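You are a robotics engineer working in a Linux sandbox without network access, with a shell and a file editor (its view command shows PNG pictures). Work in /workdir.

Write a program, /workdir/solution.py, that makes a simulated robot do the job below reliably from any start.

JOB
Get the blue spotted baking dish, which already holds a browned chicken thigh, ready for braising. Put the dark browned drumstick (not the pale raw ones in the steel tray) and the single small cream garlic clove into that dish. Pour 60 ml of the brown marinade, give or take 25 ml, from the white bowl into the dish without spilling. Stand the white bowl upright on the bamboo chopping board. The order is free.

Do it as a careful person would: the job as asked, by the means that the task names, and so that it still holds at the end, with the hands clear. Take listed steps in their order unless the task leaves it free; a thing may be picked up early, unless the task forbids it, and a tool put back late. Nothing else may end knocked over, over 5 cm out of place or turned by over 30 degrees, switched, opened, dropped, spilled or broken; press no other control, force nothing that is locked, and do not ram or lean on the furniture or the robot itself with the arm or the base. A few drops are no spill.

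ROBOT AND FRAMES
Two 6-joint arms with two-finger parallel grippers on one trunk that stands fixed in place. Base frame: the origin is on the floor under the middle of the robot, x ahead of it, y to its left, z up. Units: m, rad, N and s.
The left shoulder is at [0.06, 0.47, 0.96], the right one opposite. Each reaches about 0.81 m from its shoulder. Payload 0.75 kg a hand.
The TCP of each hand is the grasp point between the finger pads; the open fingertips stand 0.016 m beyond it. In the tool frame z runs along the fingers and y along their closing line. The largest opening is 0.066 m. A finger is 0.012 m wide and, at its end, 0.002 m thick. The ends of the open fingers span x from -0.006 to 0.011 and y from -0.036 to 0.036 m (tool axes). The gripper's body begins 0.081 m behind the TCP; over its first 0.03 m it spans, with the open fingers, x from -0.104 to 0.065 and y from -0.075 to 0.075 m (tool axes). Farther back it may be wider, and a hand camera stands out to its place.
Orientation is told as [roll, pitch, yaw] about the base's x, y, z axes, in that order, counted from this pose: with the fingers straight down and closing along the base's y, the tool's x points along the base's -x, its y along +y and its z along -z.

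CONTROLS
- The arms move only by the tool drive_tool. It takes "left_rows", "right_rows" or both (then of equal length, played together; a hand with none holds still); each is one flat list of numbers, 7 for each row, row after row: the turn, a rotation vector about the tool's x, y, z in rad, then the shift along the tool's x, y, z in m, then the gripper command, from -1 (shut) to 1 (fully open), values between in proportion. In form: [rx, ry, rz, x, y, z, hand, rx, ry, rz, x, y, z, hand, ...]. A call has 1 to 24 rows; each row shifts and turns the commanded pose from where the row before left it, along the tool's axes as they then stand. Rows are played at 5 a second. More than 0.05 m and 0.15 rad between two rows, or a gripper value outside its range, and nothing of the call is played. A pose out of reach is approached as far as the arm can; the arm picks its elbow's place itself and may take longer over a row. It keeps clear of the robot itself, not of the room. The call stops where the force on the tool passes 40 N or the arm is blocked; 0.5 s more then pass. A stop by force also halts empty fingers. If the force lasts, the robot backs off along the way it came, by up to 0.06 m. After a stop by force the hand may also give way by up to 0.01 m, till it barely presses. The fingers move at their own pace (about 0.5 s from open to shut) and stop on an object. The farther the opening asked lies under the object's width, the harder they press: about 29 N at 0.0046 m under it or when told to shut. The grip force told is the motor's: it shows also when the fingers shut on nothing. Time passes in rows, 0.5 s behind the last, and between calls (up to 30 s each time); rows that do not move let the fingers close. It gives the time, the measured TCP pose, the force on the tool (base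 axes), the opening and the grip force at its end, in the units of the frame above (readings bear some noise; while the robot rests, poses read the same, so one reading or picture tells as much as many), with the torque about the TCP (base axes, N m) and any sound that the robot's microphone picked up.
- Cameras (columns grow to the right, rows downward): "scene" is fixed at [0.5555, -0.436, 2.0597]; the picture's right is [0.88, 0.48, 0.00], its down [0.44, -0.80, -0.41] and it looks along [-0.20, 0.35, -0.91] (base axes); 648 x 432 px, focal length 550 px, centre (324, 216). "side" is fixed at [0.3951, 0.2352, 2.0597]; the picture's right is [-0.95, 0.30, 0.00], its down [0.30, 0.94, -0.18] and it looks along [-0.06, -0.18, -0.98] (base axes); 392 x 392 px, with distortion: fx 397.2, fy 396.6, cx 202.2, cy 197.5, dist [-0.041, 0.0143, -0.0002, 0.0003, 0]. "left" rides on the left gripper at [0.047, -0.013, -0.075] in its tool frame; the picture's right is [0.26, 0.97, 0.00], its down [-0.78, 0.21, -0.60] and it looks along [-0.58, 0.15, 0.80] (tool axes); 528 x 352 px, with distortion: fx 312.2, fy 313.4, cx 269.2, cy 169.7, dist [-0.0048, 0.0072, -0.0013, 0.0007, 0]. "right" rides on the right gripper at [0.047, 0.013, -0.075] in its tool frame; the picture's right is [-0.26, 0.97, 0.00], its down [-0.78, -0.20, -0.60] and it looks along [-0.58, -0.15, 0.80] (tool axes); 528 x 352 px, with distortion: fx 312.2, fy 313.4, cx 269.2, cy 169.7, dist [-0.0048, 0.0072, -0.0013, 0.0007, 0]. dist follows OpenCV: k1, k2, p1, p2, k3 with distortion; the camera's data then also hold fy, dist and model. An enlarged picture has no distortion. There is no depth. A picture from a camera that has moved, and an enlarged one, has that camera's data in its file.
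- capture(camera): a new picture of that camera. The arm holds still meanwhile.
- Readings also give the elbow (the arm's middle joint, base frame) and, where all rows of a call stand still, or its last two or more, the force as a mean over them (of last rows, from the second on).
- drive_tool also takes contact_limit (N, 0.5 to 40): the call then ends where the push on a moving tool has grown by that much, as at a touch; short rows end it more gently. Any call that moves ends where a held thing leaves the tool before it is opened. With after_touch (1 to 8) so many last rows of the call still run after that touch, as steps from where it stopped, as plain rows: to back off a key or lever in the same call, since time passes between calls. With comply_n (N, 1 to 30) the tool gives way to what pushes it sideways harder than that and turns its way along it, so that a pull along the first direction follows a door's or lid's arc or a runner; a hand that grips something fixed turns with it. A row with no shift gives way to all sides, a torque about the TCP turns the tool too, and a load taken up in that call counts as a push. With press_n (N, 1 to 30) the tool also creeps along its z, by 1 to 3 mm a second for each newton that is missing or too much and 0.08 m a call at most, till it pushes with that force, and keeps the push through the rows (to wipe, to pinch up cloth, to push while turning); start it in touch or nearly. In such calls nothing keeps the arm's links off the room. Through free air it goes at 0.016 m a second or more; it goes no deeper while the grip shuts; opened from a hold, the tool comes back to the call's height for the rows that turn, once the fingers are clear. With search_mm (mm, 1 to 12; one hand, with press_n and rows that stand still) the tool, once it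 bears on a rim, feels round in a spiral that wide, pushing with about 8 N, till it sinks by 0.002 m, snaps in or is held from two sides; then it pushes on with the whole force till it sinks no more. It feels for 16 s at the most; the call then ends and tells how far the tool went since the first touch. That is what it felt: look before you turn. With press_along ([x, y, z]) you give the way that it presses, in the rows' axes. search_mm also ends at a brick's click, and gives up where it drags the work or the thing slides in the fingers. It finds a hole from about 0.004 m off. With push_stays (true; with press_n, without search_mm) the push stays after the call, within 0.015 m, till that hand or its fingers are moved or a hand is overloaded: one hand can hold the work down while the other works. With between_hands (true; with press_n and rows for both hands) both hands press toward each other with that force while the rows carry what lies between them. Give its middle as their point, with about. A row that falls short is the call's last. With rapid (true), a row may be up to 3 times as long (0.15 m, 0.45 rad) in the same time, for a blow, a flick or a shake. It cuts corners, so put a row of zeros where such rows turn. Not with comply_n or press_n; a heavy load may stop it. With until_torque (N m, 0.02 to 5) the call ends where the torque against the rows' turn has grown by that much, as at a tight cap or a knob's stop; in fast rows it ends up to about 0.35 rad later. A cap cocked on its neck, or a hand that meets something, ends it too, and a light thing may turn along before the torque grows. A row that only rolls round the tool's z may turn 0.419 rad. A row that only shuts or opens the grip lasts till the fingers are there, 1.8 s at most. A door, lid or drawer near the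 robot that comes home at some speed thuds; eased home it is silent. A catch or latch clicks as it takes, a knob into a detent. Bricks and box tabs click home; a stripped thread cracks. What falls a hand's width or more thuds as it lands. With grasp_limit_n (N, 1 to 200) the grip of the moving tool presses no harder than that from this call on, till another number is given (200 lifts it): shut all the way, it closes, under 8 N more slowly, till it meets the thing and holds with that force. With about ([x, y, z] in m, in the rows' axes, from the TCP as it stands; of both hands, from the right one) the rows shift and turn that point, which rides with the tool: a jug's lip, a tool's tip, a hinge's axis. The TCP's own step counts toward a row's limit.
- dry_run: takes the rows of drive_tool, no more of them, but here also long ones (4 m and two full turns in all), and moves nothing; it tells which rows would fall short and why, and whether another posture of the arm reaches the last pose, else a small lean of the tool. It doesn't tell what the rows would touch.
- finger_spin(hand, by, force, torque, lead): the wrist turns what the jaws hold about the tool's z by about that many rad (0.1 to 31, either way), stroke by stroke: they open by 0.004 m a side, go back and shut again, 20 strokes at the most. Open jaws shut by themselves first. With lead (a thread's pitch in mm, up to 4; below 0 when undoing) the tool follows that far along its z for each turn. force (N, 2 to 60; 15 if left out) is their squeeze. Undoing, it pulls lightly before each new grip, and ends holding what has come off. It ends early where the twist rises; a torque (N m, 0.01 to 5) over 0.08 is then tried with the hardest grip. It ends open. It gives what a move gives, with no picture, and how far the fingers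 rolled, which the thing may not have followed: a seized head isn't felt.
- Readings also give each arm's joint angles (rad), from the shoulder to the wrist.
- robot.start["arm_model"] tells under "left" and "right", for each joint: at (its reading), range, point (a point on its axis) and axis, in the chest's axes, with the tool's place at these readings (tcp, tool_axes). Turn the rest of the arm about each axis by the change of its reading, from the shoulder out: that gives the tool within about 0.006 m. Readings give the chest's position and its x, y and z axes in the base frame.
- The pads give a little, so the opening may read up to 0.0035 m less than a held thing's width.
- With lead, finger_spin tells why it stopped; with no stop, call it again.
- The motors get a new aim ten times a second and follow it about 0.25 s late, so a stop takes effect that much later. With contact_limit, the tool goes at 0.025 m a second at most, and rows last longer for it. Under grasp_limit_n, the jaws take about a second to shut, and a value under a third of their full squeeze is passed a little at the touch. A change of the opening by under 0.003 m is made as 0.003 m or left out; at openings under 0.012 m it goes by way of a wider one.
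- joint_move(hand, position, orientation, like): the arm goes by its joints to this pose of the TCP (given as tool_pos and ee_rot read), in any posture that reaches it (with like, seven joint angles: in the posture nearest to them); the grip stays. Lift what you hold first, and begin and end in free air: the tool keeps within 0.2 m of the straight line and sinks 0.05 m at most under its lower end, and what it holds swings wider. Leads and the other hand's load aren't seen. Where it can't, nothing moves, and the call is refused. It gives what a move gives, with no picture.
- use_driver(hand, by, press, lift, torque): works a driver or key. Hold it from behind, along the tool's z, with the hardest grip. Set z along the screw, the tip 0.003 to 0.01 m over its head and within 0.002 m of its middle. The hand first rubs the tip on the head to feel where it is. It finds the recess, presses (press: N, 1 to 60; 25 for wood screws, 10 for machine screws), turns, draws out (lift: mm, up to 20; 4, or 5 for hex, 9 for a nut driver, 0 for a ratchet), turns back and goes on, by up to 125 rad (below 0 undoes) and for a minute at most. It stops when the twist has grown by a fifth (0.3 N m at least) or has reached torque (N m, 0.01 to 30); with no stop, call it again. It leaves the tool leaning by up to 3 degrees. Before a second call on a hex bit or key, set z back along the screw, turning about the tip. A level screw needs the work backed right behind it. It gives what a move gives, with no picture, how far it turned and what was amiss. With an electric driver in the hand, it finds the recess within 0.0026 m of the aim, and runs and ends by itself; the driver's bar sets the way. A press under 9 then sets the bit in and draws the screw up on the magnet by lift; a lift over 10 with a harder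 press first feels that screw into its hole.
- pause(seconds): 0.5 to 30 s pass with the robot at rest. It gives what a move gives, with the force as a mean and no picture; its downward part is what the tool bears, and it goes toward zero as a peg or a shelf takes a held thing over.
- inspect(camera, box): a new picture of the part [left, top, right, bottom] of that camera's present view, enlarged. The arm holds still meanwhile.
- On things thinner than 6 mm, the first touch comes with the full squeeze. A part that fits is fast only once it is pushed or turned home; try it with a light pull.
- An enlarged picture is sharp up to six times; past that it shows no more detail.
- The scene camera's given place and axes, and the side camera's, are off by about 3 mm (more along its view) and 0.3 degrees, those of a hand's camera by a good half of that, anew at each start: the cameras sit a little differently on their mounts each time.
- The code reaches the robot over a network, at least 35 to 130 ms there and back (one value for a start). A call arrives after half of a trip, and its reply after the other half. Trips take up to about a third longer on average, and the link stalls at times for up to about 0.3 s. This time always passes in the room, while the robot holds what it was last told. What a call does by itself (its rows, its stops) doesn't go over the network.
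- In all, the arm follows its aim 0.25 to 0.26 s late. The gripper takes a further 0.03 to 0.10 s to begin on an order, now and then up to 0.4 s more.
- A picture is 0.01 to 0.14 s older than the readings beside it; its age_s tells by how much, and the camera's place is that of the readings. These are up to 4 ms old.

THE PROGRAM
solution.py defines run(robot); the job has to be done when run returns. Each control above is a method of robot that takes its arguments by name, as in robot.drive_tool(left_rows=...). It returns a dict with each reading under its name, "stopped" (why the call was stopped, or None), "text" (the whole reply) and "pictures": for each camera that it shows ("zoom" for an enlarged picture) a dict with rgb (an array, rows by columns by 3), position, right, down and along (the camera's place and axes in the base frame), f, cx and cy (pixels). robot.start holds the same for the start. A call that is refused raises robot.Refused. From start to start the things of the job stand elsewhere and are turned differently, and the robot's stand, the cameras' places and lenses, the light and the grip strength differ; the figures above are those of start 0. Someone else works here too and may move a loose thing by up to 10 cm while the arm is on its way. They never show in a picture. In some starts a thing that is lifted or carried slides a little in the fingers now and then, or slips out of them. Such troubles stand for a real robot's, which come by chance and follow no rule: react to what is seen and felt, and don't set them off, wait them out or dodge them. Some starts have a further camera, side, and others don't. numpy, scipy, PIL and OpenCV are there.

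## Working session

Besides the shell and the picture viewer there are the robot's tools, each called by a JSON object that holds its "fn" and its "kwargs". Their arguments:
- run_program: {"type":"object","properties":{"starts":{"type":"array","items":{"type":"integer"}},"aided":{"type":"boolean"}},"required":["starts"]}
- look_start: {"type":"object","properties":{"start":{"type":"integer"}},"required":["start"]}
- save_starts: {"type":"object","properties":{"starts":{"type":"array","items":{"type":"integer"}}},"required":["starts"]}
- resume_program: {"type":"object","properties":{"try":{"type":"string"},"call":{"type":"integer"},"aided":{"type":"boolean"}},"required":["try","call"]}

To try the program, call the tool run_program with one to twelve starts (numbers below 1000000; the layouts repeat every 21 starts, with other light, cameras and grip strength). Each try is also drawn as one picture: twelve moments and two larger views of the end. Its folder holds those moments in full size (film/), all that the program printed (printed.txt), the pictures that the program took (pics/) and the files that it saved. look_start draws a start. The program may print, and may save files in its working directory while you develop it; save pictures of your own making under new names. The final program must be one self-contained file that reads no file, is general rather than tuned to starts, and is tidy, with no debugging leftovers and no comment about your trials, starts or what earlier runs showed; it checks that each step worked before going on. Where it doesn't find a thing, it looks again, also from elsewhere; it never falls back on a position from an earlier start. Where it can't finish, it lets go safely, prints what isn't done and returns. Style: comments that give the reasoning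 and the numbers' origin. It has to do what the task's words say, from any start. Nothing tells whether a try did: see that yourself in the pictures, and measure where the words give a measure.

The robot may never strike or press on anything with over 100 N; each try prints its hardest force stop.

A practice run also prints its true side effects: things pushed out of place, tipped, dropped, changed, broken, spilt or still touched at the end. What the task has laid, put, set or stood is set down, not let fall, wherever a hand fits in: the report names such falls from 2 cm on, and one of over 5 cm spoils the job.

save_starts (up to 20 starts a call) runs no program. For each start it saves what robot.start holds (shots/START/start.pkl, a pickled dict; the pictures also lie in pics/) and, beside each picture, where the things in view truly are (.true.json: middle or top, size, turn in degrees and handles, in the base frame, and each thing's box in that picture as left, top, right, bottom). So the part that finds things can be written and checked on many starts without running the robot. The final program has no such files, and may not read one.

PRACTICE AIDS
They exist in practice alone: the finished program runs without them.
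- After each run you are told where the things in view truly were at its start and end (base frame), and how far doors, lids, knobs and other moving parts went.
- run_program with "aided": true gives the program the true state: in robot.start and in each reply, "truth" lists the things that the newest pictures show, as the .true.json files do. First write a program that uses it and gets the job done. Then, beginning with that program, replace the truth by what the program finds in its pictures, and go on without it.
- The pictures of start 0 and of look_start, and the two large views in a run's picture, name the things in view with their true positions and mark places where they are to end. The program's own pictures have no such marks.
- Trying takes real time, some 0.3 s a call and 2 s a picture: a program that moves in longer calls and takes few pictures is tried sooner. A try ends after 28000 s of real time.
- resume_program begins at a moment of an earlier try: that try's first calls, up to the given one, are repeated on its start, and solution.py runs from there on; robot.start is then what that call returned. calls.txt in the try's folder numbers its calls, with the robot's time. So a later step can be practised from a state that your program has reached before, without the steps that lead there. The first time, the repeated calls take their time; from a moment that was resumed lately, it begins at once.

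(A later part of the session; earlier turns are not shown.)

```bash
cd /workdir/dev; python3 rep.py 023; wc -l parts/*; cat build.sh
```

```text
== 023_start100
   width 0.0175 | put w0.0173 | width 0.0119 | put w0.0119 | poured 58 of 114 | REFUSED joint_move it found no way there; nothing moved | Done, with 58 ml of marinade. | calls 177 time 197.5 cpu 10 | droop -4..5, -12..2 qmin 0.77 | last in-pour 54
== 023_start102
   width 0.0163 | put w0.0160 | width 0.0118 | put w0.0118 | poured 63 of 120 | Done, with 63 ml of marinade. | calls 166 time 196.3 cpu 9 | droop -4..3, -11..2 qmin 0.76 | last in-pour 57
== 023_start104
   width 0.0172 | put w0.0168 | width 0.0116 | put w0.0116 | REFUSED joint_move it found no way there; nothing moved | REFUSED joint_move it found no way there; nothing moved | poured 58 of 125 | Done, with 58 ml of marinade. | calls 168 time 186.5 cpu 8 | droop -3..2, -11..-0 qmin 0.75 | last in-pour 56
== 023_start109
   width 0.0177 | put w0.0174 | width 0.012 | put w0.0120 | poured 48 of 144 | Done, with 48 ml of marinade. | calls 167 time 204.3 cpu 10 | droop -7..0, -13..-0 qmin 0.72 | last in-pour 57
  239 parts/1_head.py
  303 parts/2_vision.py
  232 parts/3_arm.py
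  429 parts/4_job.py
  386 parts/5_bowl.py
   38 parts/dev_tail.py
   32 parts/exp6.py
 1659 total
#!/bin/bash
cd /workdir/dev/parts
cat 1_head.py 2_vision.py 3_arm.py 4_job.py 5_bowl.py > /workdir/dev/clean.py
if [ "$1" = final ]; then grep -v '#D$' /workdir/dev/clean.py > /workdir/solution.py; else cat /workdir/dev/clean.py $1 dev_tail.py > /workdir/solution.py; fi
python3 -m py_compile /workdir/solution.py && wc -l /workdir/dev/clean.py
```

```bash
cd /workdir/dev; cat parts/1_head.py parts/2_vision.py
```

```text
"""Gets the baking dish ready for braising.

The right hand sets the drumstick and the garlic clove down in the dish. The
left hand pinches the bowl's rim, pours, and stands the bowl on the board.
While one hand works, the camera of the other one watches it.

The hands truly lie some degrees off their readings. The rims of the dish and
the bowl are level circles of known size and height, so each sight of one
tells where the camera really is; joint offsets are fitted to all these sights.

Lengths are in m, angles in rad, volumes in ml. A pose is a 4 x 4 matrix.
"""
from collections import namedtuple
from itertools import product

import cv2
import numpy as np
from scipy import ndimage
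from scipy.optimize import least_squares
from scipy.spatial.transform import Rotation

# Sizes of the things and heights over the floor, as measured on them.
COUNTER_Z = 0.900
BOARD_Z = 0.918
BOARD_HALF = np.array([0.230, 0.186])
DISH_FLOOR_Z = 0.925
DISH_INSIDE = 0.106                  # radius halfway up the wall
DISH_HANDLES = 0.142                 # radius that the handles reach
MEAT_TOP_Z = 0.968                   # top of a piece of chicken in the dish
BOWL_HEIGHT = 0.068
BOWL_FOOT = 0.034                    # radius
BOWL_OUTSIDE = 0.0745                # the bowl is part of a hollow sphere
BOWL_INSIDE = 0.0703
BOWL_CENTRE = 0.0035                 # the sphere's centre over the rim
BOWL_BOTTOM = 0.0644                 # the flat inner bottom under that centre

# A rim is a ring of that radius with a rounded edge; rim_z is its crest at rest.
Vessel = namedtuple("Vessel", "name radius edge rim_z")
DISH = Vessel("dish", 0.1175, 0.004, 0.959)
BOWL = Vessel("bowl", 0.0727, 0.0017, COUNTER_Z + BOWL_HEIGHT)

# half_height: of the place that is gripped, over the support; area: seen from above, in m^2;
# widths: what the gripper can read when it holds the thing across.
Food = namedtuple("Food", "name half_height area widths")
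DRUMSTICK = Food("drumstick", 0.018, 48e-4, (0.010, 0.034))
GARLIC = Food("garlic clove", 0.0065, 3.6e-4, (0.005, 0.022))

POUR_ML = 60.0
POUR_TOLERANCE = 25.0

# The gripper, from its data sheet: corners of its body, then the fingertips.
FULL_OPENING = 0.066
FINGERTIP = 0.016
HAND = np.array([[x, y, z] for x in (-0.104, 0.065) for y in (-0.075, 0.075)
                 for z in (-0.081, -0.130)]
                + [[0.0, y, FINGERTIP] for y in (-0.036, 0.036)])
# Boxes and a jug beside the board reach 1.03; a joint move may sink by 0.05.
TRAVEL_Z = 1.085

UP = np.array([0.0, 0.0, 1.0])
FINGERS_DOWN = np.diag([-1.0, 1.0, -1.0])


class Trouble(Exception):
    """A step did not work out."""


# ---------------------------------------------------------------- geometry

def unit(v):
    return np.asarray(v, float) / np.linalg.norm(v, axis=-1, keepdims=True)


def turn(vector):
    return cv2.Rodrigues(np.asarray(vector, float))[0]


def turn_vector(rotation):
    return Rotation.from_matrix(rotation).as_rotvec()


def about_y(angle):
    return turn([0, angle, 0])


def about_z(angle):
    return turn([0, 0, angle])


def angle_between(a, b):
    return np.arctan2(np.linalg.norm(np.cross(a, b)), np.dot(a, b))


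def align(a, b):
    """The smallest rotation that takes direction a to direction b."""
    axis = np.cross(a, b)
    return turn(axis / (np.linalg.norm(axis) + 1e-12) * angle_between(a, b))


def heading(azimuth, elevation=0.0):
    return about_z(azimuth) @ [np.cos(elevation), 0, np.sin(elevation)]


def azimuth_of(v):
    return np.arctan2(v[1], v[0])


def at_height(point, z):
    return np.array([point[0], point[1], z])


def apart(a, b):
    """Horizontal distance; a may be an array of points."""
    return np.linalg.norm(np.asarray(a)[..., :2] - np.asarray(b)[:2], axis=-1)


def circle(normal=UP, count=72):
    """Unit vectors all round a normal."""
    a = np.arange(count) * 2 * np.pi / count
    return np.stack([np.cos(a), np.sin(a), 0 * a], -1) @ align(UP, normal).T


def pose_of(rotation, position):
    pose = np.eye(4)
    pose[:3, :3], pose[:3, 3] = rotation, position
    return pose


def apply(pose, points):
    return np.asarray(points) @ pose[:3, :3].T + pose[:3, 3]


def shifted(pose, by):
    return pose_of(pose[:3, :3], pose[:3, 3] + by)


def turned(pose, rotation, pivot):
    return pose_of(rotation, pivot - rotation @ pivot) @ pose


def step_between(a, b):
    """Turn and shift from pose a to pose b, along a's axes."""
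    step = np.linalg.inv(a) @ b
    return turn_vector(step[:3, :3]), step[:3, 3]


# ---------------------------------------------------------------- pictures

def camera_pose(data):
    u, _, v = np.linalg.svd(np.array([data["right"], data["down"], data["along"]]).T)
    return pose_of(u @ v, data["position"])


def sample(image, pixels):
    """The image at a 2-d array of pixel positions; NaN outside it."""
    pixels = np.nan_to_num(pixels, nan=-9).astype(np.float32)
    return cv2.remap(image, pixels[..., 0], pixels[..., 1], cv2.INTER_LINEAR,
                     borderValue=(np.nan,) * 4)


class Picture:
    """A picture and its camera. A hand camera's pose follows the arm's fitted offsets."""

    def __init__(self, data, arm=None):
        self.rgb = cv2.GaussianBlur(np.asarray(data["rgb"], np.float32), (0, 0), 0.8)
        self.focal = np.array([data["f"], data.get("fy", data["f"])])
        self.centre = np.array([data["cx"], data["cy"]])
        self.distortion = data.get("dist", [0] * 5)
        self.told = camera_pose(data)
        self.arm = arm
        if arm:
            self.angles = arm.posture_for(self.told @ np.linalg.inv(arm.mount))

    @property
    def pose(self):
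        if not self.arm:
            return self.told
        return self.arm.pose_at(self.angles + self.arm.offsets) @ self.arm.mount

    @property
    def eye(self):
        return self.pose[:3, 3]

    def project(self, points):
        """Pixels of base-frame points; NaN for those far outside the field of view."""
        local = apply(np.linalg.inv(self.pose), points)
        depth = np.where(local[..., 2] > 0.5 * np.linalg.norm(local, axis=-1), local[..., 2], np.nan)
        x, y = local[..., 0] / depth, local[..., 1] / depth
        k1, k2, p1, p2, k3 = self.distortion
        r2 = x * x + y * y
        gain = 1 + r2 * (k1 + r2 * (k2 + r2 * k3))
        bent = [x * gain + 2 * p1 * x * y + p2 * (r2 + 2 * x * x),
                y * gain + 2 * p2 * x * y + p1 * (r2 + 2 * y * y)]
        return np.stack(bent, -1) * self.focal + self.centre


class TopView:
    """A picture redrawn as a map of the level plane through centre.

    Colours are logarithms of channel ratios, which shade and exposure leave alone:
    red = log(R/G) is 0.22 on the board, 0.45 on browned meat and -0.07 on the dish;
    warm = log(G/B) is 0.22 on the board, 0.3 on garlic and -0.08 on the dish.
    """

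    def __init__(self, picture, centre, half, cell):
        ticks = np.arange(-round(half / cell), round(half / cell) + 1) * cell
        self.cell = cell
        self.points = centre + np.stack(np.meshgrid(ticks, ticks, [0.0], indexing="ij"), -1)[:, :, 0]
        log = np.log(sample(picture.rgb, picture.project(self.points)) + 4)
        self.light = log[..., 1]
        self.red = log[..., 0] - log[..., 1]
        self.warm = log[..., 1] - log[..., 2]
        # The robot's own fingers are dark and colourless.
        self.seen = (self.light > 4.2) | (self.red > 0.12)
        self.wood = (self.red > 0.12) & (self.red < 0.33) & (self.warm > 0.11) & (self.light > 4.2)

    def disc(self, outer, inner=-1.0):
        ticks = np.arange(-round(outer / self.cell), round(outer / self.cell) + 1) * self.cell
        radius = np.hypot(*np.meshgrid(ticks, ticks))
        return ((radius <= outer + self.cell / 4) & (radius > inner)).astype(np.uint8)

    def mean(self, values, outer, inner=-1.0):
        """Mean over a disc or ring round each cell; what isn't seen counts as 0."""
        kernel = self.disc(outer, inner).astype(np.float32)
        values = np.where(self.seen, values, 0).astype(np.float32)
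        return cv2.filter2D(values, -1, kernel / kernel.sum(), borderType=cv2.BORDER_CONSTANT)

    def usual(self, values, where, otherwise=0.0):
        return np.median(values[where]) if where.sum() > 200 else otherwise

    def tidy(self, mask, thinnest, gaps):
        """The mask without thin lines, narrow gaps and holes."""
        mask = cv2.morphologyEx(mask.astype(np.uint8), cv2.MORPH_OPEN, self.disc(thinnest / 2))
        return ndimage.binary_fill_holes(cv2.morphologyEx(mask, cv2.MORPH_CLOSE, self.disc(gaps / 2)))

    def lookup(self, values, points):
        """A map's values at base-frame points."""
        index = (points[..., :2] - self.points[0, 0, :2]) / self.cell
        return ndimage.map_coordinates(values, np.moveaxis(index, -1, 0), order=1, mode="nearest")


# ---------------------------------------------------------------- dish, bowl and board

def rim_guesses(picture, vessel, centre, half, count=3):
    """The likeliest places of a vessel's rim within half of centre."""
    view = TopView(picture, centre, half + 0.1, 0.005)
    if vessel is DISH:
        # Bluish inside the rim, and less so all round it.
        blue = np.clip(-(view.red + view.warm), -0.2, 0.12)
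        inside = view.mean(blue, 0.12, 0.085)
        score = np.minimum(inside - view.mean(blue, 0.155, 0.125), 3 * inside + 0.05)
    else:
        # A light, colourless ring, with brown some 0.04 m further down.
        lower = TopView(picture, centre - 0.04 * UP, half + 0.1, 0.005)
        white = (np.abs(view.red) < 0.12) & (view.light > 4.3)
        brown = (lower.red > 0.1) & (lower.light < 4.7)
        score = lower.mean(brown, 0.055) * view.mean(white, 0.085, 0.065) ** 3
    guesses = []
    # Even half hidden, a vessel scores 0.1 or more.
    while len(guesses) < count and score.max() > 0.07:
        guesses.append(view.points[np.unravel_index(score.argmax(), score.shape)])
        score[apart(view.points, guesses[-1]) < 0.04] = -1
    return guesses


def rim_outline(vessel, eye, centre, normal):
    """Points of a vessel's outline, and at each the way from its white to the darker side."""
    radial = circle(normal, 120)
    core = centre + vessel.radius * radial - vessel.edge * normal
    sight = unit(core - eye)
    outward = unit(np.cross(np.cross(normal, radial), sight)) * np.sign(sight @ normal)[:, None]
    if vessel is DISH:
        return core + vessel.edge * outward, outward
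    # The bowl's near rim blends into its outer wall, so there the inner edge
    # is taken, and the sphere's own outline below it.
    outward[(sight * (radial - 0.08 * normal)).sum(1) < 0] *= -1
    middle = centre + BOWL_CENTRE * normal
    sine = BOWL_OUTSIDE / np.linalg.norm(middle - eye)
    grazing = circle(unit(middle - eye), 120) * np.sqrt(1 - sine ** 2) - unit(middle - eye) * sine
    wall = middle + BOWL_OUTSIDE * grazing
    below = (centre - wall) @ normal
    shown = (below > 0.003) & (below < 0.04)
    return (np.vstack([core + vessel.edge * outward, wall[shown]]),
            np.vstack([outward, grazing[shown]]))


def edge_offsets(image, pixels, across, reach):
    """Where the image darkens most along each pixel's direction, and by how much."""
    steps = np.arange(-reach - 1, reach + 1.01, 0.5)
    profile = sample(image, pixels[:, None] + steps[:, None] * across[:, None])
    drop = np.nan_to_num(profile[:, :-4] - profile[:, 4:])
    # An edge counts only if its lighter side can be the white of the vessel.
    drop[profile[:, :-4] < np.percentile(np.nan_to_num(profile), 90) - 0.9] = 0
    steps = steps[2:-2]
    merit = np.sqrt(np.maximum(drop, 0)) * np.exp(-0.5 * (steps / reach) ** 2)
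    best = np.clip(merit.argmax(1), 1, len(steps) - 2)
    before, peak, after = (drop[np.arange(len(drop)), best + k] for k in (-1, 0, 1))
    between = np.clip((before - after) / (2 * (before - 2 * peak + after) - 1e-9), -1, 1)
    return steps[best] + 0.5 * between, peak


Rim = namedtuple("Rim", "centre normal quality")


def fit_rim(picture, vessel, centre, normal=UP):
    """Pulls a rim's pose onto the picture's edges; quality is the share of outline that fits."""
    whiteness = np.log(picture.rgb.min(-1) + 25)
    guessed = normal
    # The guess holds weakly: 0.03 m and 0.1 rad.
    prior = np.diag(np.array([0.03] * 3 + [0.1] * 2) ** -2.0)
    for reach in (0.014, 0.010, 0.007, 0.004, 0.0025, 0.0015, 0.0015):
        points, outward = rim_outline(vessel, picture.eye, centre, normal)
        pixels = picture.project(points)
        across = picture.project(points + 1e-3 * outward) - pixels
        if not np.isfinite(across).all():
            return Rim(centre, normal, 0.0)
        scale = np.median(np.linalg.norm(across, axis=1)) * 1e3
        across, reach = unit(across), max(3.0, reach * scale)
        offsets, contrast = edge_offsets(whiteness, pixels, across, reach)
        axes = align(UP, normal).T[:2]
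        moves = list(np.eye(3)) + [np.cross(axis, points - centre) for axis in axes]
        jacobian = np.stack([((picture.project(points + 1e-5 * move) - pixels) * across).sum(1) / 1e-5
                             for move in moves], -1)
        drift = np.r_[0, 0, 0, axes @ np.cross(guessed, normal)]
        noise, change = max(0.5, reach / 6), np.zeros(5)
        for lenience in np.maximum(1, 3 - 0.4 * np.arange(12)):
            misfit = (jacobian @ change - offsets) / (noise * lenience)
            weight = np.clip(contrast / 0.08, 0, 1) / (2 * noise * (1 + misfit ** 2)) ** 2
            change = np.linalg.solve(jacobian.T @ (jacobian * weight[:, None]) + prior,
                                     jacobian.T @ (weight * offsets) - prior @ drift)
        centre, normal = centre + change[:3], turn(change[3:] @ axes) @ normal
    fits = (np.abs(jacobian @ change - offsets) < max(1.0, 0.0006 * scale)) & (contrast > 0.03)
    return Rim(centre, normal, fits.mean())


def find_rim(picture, vessel, centre, normal=UP, half=0.15):
    """The vessel's rim at or within half of centre, or None.

    A true rim in full view fits along 0.75 of its outline or more, a chance one along 0.4.
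    """
    def merit(rim):
        likely = abs(rim.centre[2] - centre[2]) < 0.05 and angle_between(rim.normal, normal) < 0.6
        return rim.quality * likely

    best = fit_rim(picture, vessel, centre, normal)
    if merit(best) < 0.6:
        others = [fit_rim(picture, vessel, guess, normal)
                  for guess in rim_guesses(picture, vessel, centre, half)]
        best = max([best] + others, key=merit)
    # A fit may have caught another edge on one side; a nudge sets it free.
    for shift, tilt in np.random.default_rng(0).normal(size=(30, 2, 3)):
        if merit(best) > 0.75 or merit(best) == 0:
            break
        nudged = fit_rim(picture, vessel, best.centre + 0.012 * shift, turn(0.12 * tilt) @ best.normal)
        best = max(best, nudged, key=merit)
    # Where it is expected, a rim may be half hidden.
    return best if merit(best) > (0.52 if np.linalg.norm(best.centre - centre) < 0.04 else 0.7) else None


def is_the_one(picture, vessel, rim):
    """Pots and lids are round too; but the bowl holds marinade, and the dish stands on wood."""
    if vessel is BOWL:
        return measure_volume(picture, rim) is not None
    view = TopView(picture, rim.centre, 0.16, 0.004)
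    return view.wood[view.disc(0.16, 0.125) > 0].mean() > 0.15


def fit_board(pictures, dish):
    """The board's pose (x along its length), and those of its corners that no picture shows.

    It is the rectangle of the board's size with most wood inside its outline and least outside.
    """
    views = [TopView(picture, at_height(dish, BOARD_Z), 0.45, 0.003) for picture in pictures]
    view = views[0]
    votes = sum(np.where(v.wood, 1.0, -1.0) * (v.seen & (v.red < 0.33)) for v in views)
    votes = np.clip(votes, -1, 1) * (apart(view.points, dish) > DISH_HANDLES)
    along = np.linspace(-1, 1, 31)[:, None]
    border = np.vstack([np.hstack([along, 0 * along + side])[:, ::order]
                        for side in (-1, 1) for order in (1, -1)])

    def best_of(middle, yaws, shifts, band):
        smooth = ndimage.gaussian_filter(votes, band / 2 / view.cell)
        middles = middle + np.stack(np.meshgrid(shifts, shifts), -1).reshape(-1, 1, 2)
        options = []
        for yaw in yaws:
            inside, outside = (view.lookup(smooth, middles + (border * (BOARD_HALF + grow))
                                           @ about_z(yaw)[:2, :2].T).mean(1) for grow in (-band, band))
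            score = inside - outside
            options.append((score.max(), yaw, middles[score.argmax(), 0]))
        return max(options, key=lambda option: option[0])

    _, yaw, middle = best_of(dish[:2], np.arange(0, np.pi, 0.08), np.arange(-0.14, 0.141, 0.014), 0.02)
    score, yaw, middle = best_of(middle, yaw + np.arange(-0.06, 0.061, 0.01),
                                 np.arange(-0.02, 0.021, 0.002), 0.006)
    # An outline seen all round would score 2.
    if score < 0.3:
        raise Trouble("the board's outline is not to be seen")
    board = pose_of(about_z(yaw), at_height(middle, BOARD_Z))
    corners = apply(board, [np.r_[BOARD_HALF * [x, y], 0] for x in (-1, 1) for y in (-1, 1)])
    seen = ndimage.uniform_filter(np.any([v.seen for v in views], 0) * 1.0, 20)
    return board, corners[view.lookup(seen, corners) < 0.5]


def board_margin(board, points):
    """How far points lie inside the board's short edges and inside its long edges."""
    return BOARD_HALF - np.abs(apply(np.linalg.inv(board), points)[..., :2])


# ---------------------------------------------------------------- food

# grasp: where the TCP takes it; axis: its length, level; outline: points of its edge;
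# vivid: its colour alone tells it from the other things in the kitchen.
Piece = namedtuple("Piece", "grasp axis outline vivid")


def food_colour(view, food):
    """How much a top view has of the food's colour, and the least that counts.

    Browned meat is redder than the board by 0.22 on the whole (raw meat by 0.16).
    Garlic is yellower by 0.2 than the board, the counter and the dish alike.
    """
    if food is DRUMSTICK:
        return view.red - view.usual(view.red, view.wood, 0.21), 0.1
    yellow = view.warm - view.red
    return np.where((view.warm > 0.08) & (view.light > 4.2), yellow - view.usual(yellow, view.seen), 0), 0.085


def meat_in(view, reddish):
    """The meat among a top view's reddish cells, with its charred patches: blacker than shade, and beside red."""
    beside = cv2.dilate(view.tidy(reddish, 0.006, 0.010).astype(np.uint8), view.disc(0.012)) > 0
    black = view.light < view.usual(view.light, view.seen) - 1
    return view.tidy(beside & (reddish | black), 0.006, 0.010)


def drumstick_neck(points, axis, thickness):
    """The middle of a drumstick's neck, 0.034 m from the bone's end, and the direction of the meat there.

    The pads lie flat on the neck, and the knob stops it from swinging;
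    the round meat would turn between them and be squeezed out.
    """
    middle = points.mean(0)
    axis = axis * np.sign(((points - middle) @ axis) @ thickness)
    across = np.cross(UP, axis)
    along, aside = (points - middle) @ axis, (points - middle) @ across
    neck = along.min() + 0.034
    near = np.abs(along - neck) < 0.022
    slope, beside = np.polyfit(along[near] - neck, aside[near], 1)
    return middle + neck * axis + beside * across, unit(axis + slope * across)


def find_pieces(picture, food, centre, half):
    """All blobs of a food's colour and size round centre, at centre's height."""
    view = TopView(picture, centre, half, 0.001 if half < 0.2 else 0.0015)
    colour, least = food_colour(view, food)
    labels, count = ndimage.label(meat_in(view, colour > least) if food is DRUMSTICK
                                  else view.tidy(colour > least, 0.006, 0.003))
    areas = np.bincount(labels.ravel()) * view.cell ** 2
    # A slanted look smears a lump out over the plane.
    smear = 1 / max(0.4, unit(picture.eye - centre)[2])
    pieces = []
    for label in range(1, count + 1):
        if not 0.45 * food.area < areas[label] < 1.7 * food.area * smear:
            continue
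        blob = labels == label
        points = view.points[blob]
        middle = points.mean(0)
        axis = np.r_[np.linalg.eigh(np.cov(points[:, :2].T))[1][:, 1], 0]
        if food is DRUMSTICK:
            middle, axis = drumstick_neck(points, axis, ndimage.distance_transform_edt(blob)[blob])
        edge = view.points[blob & ~ndimage.binary_erosion(blob)]
        coloured = blob & (colour > least)
        vivid = np.median(colour[coloured]) > 1.85 * least and np.median(view.warm[coloured]) > 0.17
        print("      piece", middle, "area %.1f colour %.3f warm %.3f" % (areas[label] * 1e4, np.median(colour[coloured]), np.median(view.warm[coloured]))) if globals().get("VERBOSE") else 0  #D
        pieces.append(Piece(middle, axis, edge[::max(1, len(edge) // 60)], vivid))
    return pieces


def room_in_dish(picture, dish):
    """A top view of the dish, and each cell's distance to the wall or the nearest meat."""
    view = TopView(picture, at_height(dish, (DISH_FLOOR_Z + MEAT_TOP_Z) / 2), 0.2, 0.002)
    inside = apart(view.points, dish) < DISH_INSIDE
    free = inside & ~meat_in(view, inside & (view.red > 0.15))
    return view, (ndimage.distance_transform_edt(free) - ndimage.distance_transform_edt(~free)) * view.cell


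# ---------------------------------------------------------------- marinade

def held_volume(depth, tilt):
    """What the bowl holds up to a level that lies depth under its sphere's centre."""
    def cap(below):
        height = max(BOWL_INSIDE - below, 0.0)
        return np.pi * height ** 2 * (BOWL_INSIDE - height / 3) * 1e6

    # The flat bottom takes a small cap away, as far as the liquid covers it.
    wet, flat = np.arccos(np.minimum(np.array([depth, BOWL_BOTTOM]) / BOWL_INSIDE, 1))
    return max(cap(depth) - cap(BOWL_BOTTOM) * np.clip(0.5 + (wet - tilt) / (2 * flat), 0, 1), 0.0)


def lip_depth(tilt):
    """How far the lip's crest lies under the sphere's centre."""
    return BOWL.radius * np.sin(tilt) + (BOWL_CENTRE + BOWL.edge) * np.cos(tilt) - BOWL.edge


def brimming_tilt(volume):
    """The tilt at which that volume stands level with the lip."""
    tilts = np.arange(0, 1.25, 0.005)
    return tilts[np.argmin([abs(held_volume(lip_depth(tilt), tilt) - volume) for tilt in tilts])]


def measure_volume(picture, rim):
    """The marinade's volume, from where its edge lies on the inner wall; None if that is unclear."""
    # The wall at each depth under the sphere's centre, all round: the sphere or its flat bottom.
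    depths = np.arange(0.020, 0.0685, 0.00025)
    around = circle(count=90)
    to_bottom = (BOWL_BOTTOM - depths * rim.normal[2]) / np.maximum(-around @ rim.normal, 1e-6)[:, None]
    radii = np.clip(to_bottom, 0, np.sqrt(BOWL_INSIDE ** 2 - depths ** 2))
    wall = rim.centre + BOWL_CENTRE * rim.normal + radii[..., None] * around[:, None] - depths[:, None] * UP
    # It is seen only through the opening.
    sight = wall - picture.eye
    reach = ((rim.centre - picture.eye) @ rim.normal) / (sight @ rim.normal)
    through = np.linalg.norm(picture.eye + sight * reach[..., None] - rim.centre, axis=-1)
    shown = (reach < 1) & (through < BOWL_INSIDE - 0.003)
    if not shown.any():
        return None
    colours = sample(picture.rgb, picture.project(wall))
    colours[~shown] = np.nan
    colours /= np.percentile(np.nan_to_num(colours[shown]), 92, axis=0) + 1
    green = colours[..., 1]
    brown = (colours[..., 0] > 1.1 * green) & (green < 0.5)
    # Stains lie above the edge too: the edge is where pale above best parts from brown below.
    parting = (np.cumsum(green > 0.5, 1) + np.cumsum(brown[:, ::-1], 1)[:, ::-1]).argmax(1)
    drop = np.nan_to_num(green[:, :-8] - green[:, 8:]) * brown[:, 8:]
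    drop *= np.abs(np.arange(4, len(depths) - 4) - parting[:, None]) < 10
    clear = drop.max(1) > 0.15
    if clear.sum() < 20:
        return None
    weight = np.maximum(drop - 0.5 * drop.max(1, keepdims=True), 0)[clear]
    edge = (weight * depths[4:-4]).sum(1) / weight.sum(1)
    # The camera's small errors show as a slope of the level, of about 1 mm across the bowl.
    level = least_squares(lambda x: np.r_[x[0] + around[clear, :2] @ x[1:] - edge, x[1:]] * 1e3,
                          [np.median(edge), 0, 0], loss="cauchy", x_scale=1e-3).x[0]
    return held_volume(level, angle_between(rim.normal, UP))
```

```bash
cd /workdir/dev; cat parts/3_arm.py
```

```text
# ---------------------------------------------------------------- arms

class Arm:
    """One arm. Poses are true ones; the offsets turn them into what the motors read.

    A posture holds six angles: waist, tilt of the upper arm, bend of the elbow,
    roll of the forearm, pitch of the wrist and spin of the hand.
    """

    JOINTS = [0, 1, 3, 4, 5, 6]          # the third reading belongs to no joint

    def __init__(self, robot, side):
        self.robot, self.side = robot, side
        model = robot.start["arm_model"][side]
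        chest = np.array(robot.start["chest position"])
        self.shoulder, elbow, wrist = np.array(model["point"])[[1, 3, 5]] + chest
        tool = pose_of(np.array(model["tool_axes"]).T, np.array(model["tcp"]) + chest)
        self.lengths = np.linalg.norm(np.diff([self.shoulder, elbow, wrist, tool[:3, 3]], axis=0), axis=1)
        # Match the model's readings to the posture's angles, in sign and in zero.
        posture = self.posture_for(tool)
        waist = about_z(posture[0])
        forearm = waist @ about_y(posture[1] + posture[2])
        axes = [UP, waist[:, 1], waist[:, 1], forearm[:, 2], (forearm @ about_z(posture[3]))[:, 1], tool[:3, 2]]
        self.signs = np.sign((np.array(model["axis"])[self.JOINTS] * axes).sum(1))
        self.zeros = np.array(model["at"])[self.JOINTS] - self.signs * posture
        ranges = np.array(model["range"])[self.JOINTS]
        self.limits = np.sort((ranges - self.zeros[:, None]) * self.signs[:, None], 1)

        self.offsets = np.zeros(6)
        self.trim = np.zeros(6)
        self.command = 1.0
        self.take(robot.start)
        self.aim = self.angles
        self.camera = robot.start["pictures"][side]
        self.mount = np.linalg.inv(self.pose) @ camera_pose(self.camera)

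    # -- kinematics

    def joints_at(self, posture):
        """Elbow, wrist and the tool's pose."""
        upper = about_z(posture[0]) @ about_y(posture[1])
        fore = upper @ about_y(posture[2])
        hand = fore @ about_z(posture[3]) @ about_y(posture[4]) @ about_z(posture[5])
        elbow, wrist, tcp = self.shoulder + np.cumsum(
            [axes[:, 2] * length for axes, length in zip((upper, fore, hand), self.lengths)], 0)
        return elbow, wrist, pose_of(hand, tcp)

    def pose_at(self, posture):
        return self.joints_at(posture)[2]

    def posture_for(self, pose):
        """The elbow-up posture for a pose; out of reach, the elbow comes out straight."""
        upper, fore, hand = self.lengths
        wrist = pose[:3, 3] - pose[:3, 2] * hand - self.shoulder
        bend = np.arccos(np.clip((wrist @ wrist - upper ** 2 - fore ** 2) / (2 * upper * fore), -1, 1))
        waist = azimuth_of(wrist)
        tilt = (np.arctan2(np.hypot(*wrist[:2]), wrist[2])
                - np.arctan2(fore * np.sin(bend), upper + fore * np.cos(bend)))
        rest = (about_z(waist) @ about_y(tilt + bend)).T @ pose[:3, :3]
        return np.array([waist, tilt, bend, azimuth_of(rest[:, 2]),
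                         np.arccos(np.clip(rest[2, 2], -1, 1)), np.arctan2(rest[2, 1], -rest[2, 0])])

    def ease(self, pose):
        """By how many rad a pose is within what the arm does well; below 0 it isn't.

        With a nearly straight elbow the reckoned force runs up to the stop, and with
        a nearly straight wrist the forearm whirls round.
        """
        posture = self.posture_for(pose)
        to_limits = np.minimum(posture - self.limits[:, 0], self.limits[:, 1] - posture).min()
        return min(to_limits - 0.12, posture[2] - 0.85, posture[4] - 0.35, 2.3 - abs(posture[3]))

    def drawn_in(self, pose):
        """The pose, moved toward the shoulder as far as it takes to keep the elbow well bent."""
        inward = -heading(self.posture_for(pose)[0])
        options = [shifted(pose, back * inward) for back in np.arange(0, 0.13, 0.005)]
        return next((option for option in options if self.posture_for(option)[2] > 0.85), options[-1])

    def body(self, pose):
        """Points on the forearm and the hand."""
        elbow, wrist, _ = self.joints_at(self.posture_for(pose))
        return np.vstack([np.linspace(elbow, wrist, 5), np.linspace(wrist, pose[:3, 3], 4), apply(pose, HAND)])

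    # -- readings

    def take(self, reply):
        told = Rotation.from_euler("xyz", reply[self.side + "_ee_rot"]).as_matrix() @ FINGERS_DOWN
        self.angles = self.posture_for(pose_of(told, reply[self.side + "_tool_pos"]))
        self.width = reply[self.side + "_width"]

    @property
    def pose(self):
        return self.pose_at(self.angles + self.offsets)

    def lag(self, posture, ways):
        """Reading minus command after the joints have moved these ways: their sag less their friction.

        Both are measured on the empty arm; the shoulder's grow with the wrist's distance from it.
        """
        lever = apart(self.joints_at(posture)[1], self.shoulder)
        sag = np.array([0, 0.06 * lever - 0.004, 0.0063, 0, 0.0013, 0])
        friction = np.array([0.0027, 0.008 + 0.023 * lever, 0.0077, 0.0043, 0.0046, 0.0038])
        return sag + self.trim - ways * friction

    # -- motion

    def swing(self, pose):
        """A joint move through free air, after rising clear of everything."""
        self.rise()
        wanted = self.posture_for(pose) - self.offsets
        try:
            self.move_joints(wanted)
        except self.robot.Refused:
            # A long swing strays too far from the straight line; its halves don't.
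            halfway = (self.angles + wanted) / 2
            while apply(self.pose_at(halfway), HAND)[:, 2].min() < TRAVEL_Z:
                halfway[1] -= 0.05
            self.move_joints(halfway)
            self.move_joints(wanted)

    def move_joints(self, wanted):
        aim = wanted - self.lag(wanted, np.sign(wanted - self.angles))
        told = self.pose_at(aim)
        reply = self.robot.joint_move(
            hand=self.side, position=told[:3, 3].tolist(),
            orientation=Rotation.from_matrix(told[:3, :3] @ FINGERS_DOWN).as_euler("xyz").tolist(),
            like=np.insert(self.signs * aim + self.zeros, 2, 0).tolist())
        self.take(reply)
        self.aim = aim
        self.check(reply)

    def rise(self):
        """Up to travelling height."""
        short = TRAVEL_Z - apply(self.pose, HAND)[:, 2].min()
        if short > 0.015:
            self.glide(self.drawn_in(shifted(self.pose, short * UP)))

    def check(self, reply):
        if reply["stopped"]:
            # After a stop the robot commands the pose that it measures.
            self.aim = self.angles
            raise Trouble(f"the {self.side} arm was stopped: {reply['stopped']}")

    def play(self, aims):
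        """Drives through commanded postures, one row each, or more where a row would be too long."""
        rows, last = [], self.pose_at(self.aim)
        for aim in aims:
            rotation, shift = step_between(last, self.pose_at(aim))
            parts = int(max(np.linalg.norm(shift) / 0.045, np.linalg.norm(rotation) / 0.14)) + 1
            for between in np.linspace(self.aim, aim, parts + 1)[1:]:
                pose = self.pose_at(between)
                rows.append(np.r_[np.concatenate(step_between(last, pose)), self.command])
                last = pose
            self.aim = aim
        for first in range(0, len(rows), 24):
            reply = self.robot.drive_tool(**{self.side + "_rows": np.ravel(rows[first:first + 24]).tolist()})
            self.take(reply)
            self.check(reply)

    def follow(self, poses, free=True):
        """Moves through poses, leading each joint by the lag that it has in that direction.

        What is left after a move in free air, such as a load's sag, goes into the trim.
        """
        wanted = [self.posture_for(pose) - self.offsets for pose in poses]
        if np.abs(np.diff([self.angles] + wanted, axis=0)).max() > 0.6 or min(w[2] for w in wanted) < 0.55:
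            raise Trouble(f"the {self.side} arm can't follow that way")
        lag, farthest, ways, aims = self.angles - self.aim, self.angles, np.zeros(6), []
        for row, posture in enumerate(wanted):
            ahead = wanted[min(row + 2, len(wanted) - 1)]
            moves = np.abs(ahead - farthest) > 0.002
            ways = np.where(moves, np.sign(ahead - farthest), ways)
            farthest = np.where(moves, ahead, farthest)
            lag = np.where(ways == 0, lag, self.lag(posture, ways))
            aims.append(posture - lag)
        self.play(aims)
        if free:
            self.trim += 0.4 * np.clip(self.angles - wanted[-1], -0.01, 0.01) * (ways != 0)

    def glide(self, pose, speed=0.1, rate=0.4, pivot=np.zeros(3), free=True):
        """Takes the tool point pivot along a straight line, with a soft start and end."""
        start = self.pose
        rotation = turn_vector(pose[:3, :3] @ start[:3, :3].T)
        first, last = apply(start, pivot), apply(pose, pivot)
        seconds = max(np.linalg.norm(last - first) / speed, np.linalg.norm(rotation) / rate)
        # Five rows a second; 22 leave room for split rows in a single call.
        t = np.linspace(0, 1, int(np.clip(5 * seconds + 1, 2, 22)) + 1)[1:]
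        self.follow([shifted(turned(start, turn(rotation * s), first), (last - first) * s)
                     for s in t * t * (3 - 2 * t)], free)

    def reach(self, pose, within=0.002, **pace):
        """Glides to a pose and corrects what friction has left; that is never as much as 0.012 m."""
        for _ in range(3):
            self.glide(pose, **pace)
            rotation, shift = map(np.linalg.norm, step_between(self.pose, pose))
            if shift > 0.012:
                raise Trouble(f"something is in the {self.side} hand's way")
            if shift < within and rotation < 10 * within:
                return

    def grip(self, opening):
        """Opens or shuts the fingers; three rows cover their delay and their travel."""
        self.command = float(np.clip(2 * opening / FULL_OPENING - 1, -1, 1))
        self.play([self.aim] * 3)

    def wait(self, seconds):
        self.take(self.robot.pause(seconds=seconds))

    # -- the hand camera

    def view_pose(self, target, eye, roll):
        """The pose that shows target from eye in the gap between the open fingers."""
        gap = unit([-0.077 if self.side == "left" else 0.077, 0.12, 1])
        sight = unit(target - eye)
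        rotation = turn(sight * roll) @ align(FINGERS_DOWN @ self.mount[:3, :3] @ gap, sight) @ FINGERS_DOWN
        return pose_of(rotation, eye - rotation @ self.mount[:3, 3])

    def picture(self, target=None, half=None):
        """A new picture; enlarged to half m round target, if that is given and in view."""
        if target is not None:
            camera = Picture(self.camera, self)
            camera.angles = self.angles
            middle = camera.project(target)
            radius = half * camera.focal[0] / np.linalg.norm(target - camera.eye)
            size = camera.rgb.shape[1::-1]
            if np.all((middle > 20) & (middle < np.array(size) - 20)):
                box = np.r_[np.maximum(middle - radius, 0), np.minimum(middle + radius, size)]
                reply = self.robot.inspect(camera=self.side, box=box.astype(int).tolist())
                return Picture(reply["pictures"]["zoom"], self)
        return Picture(self.robot.capture(camera=self.side)["pictures"][self.side], self)
```

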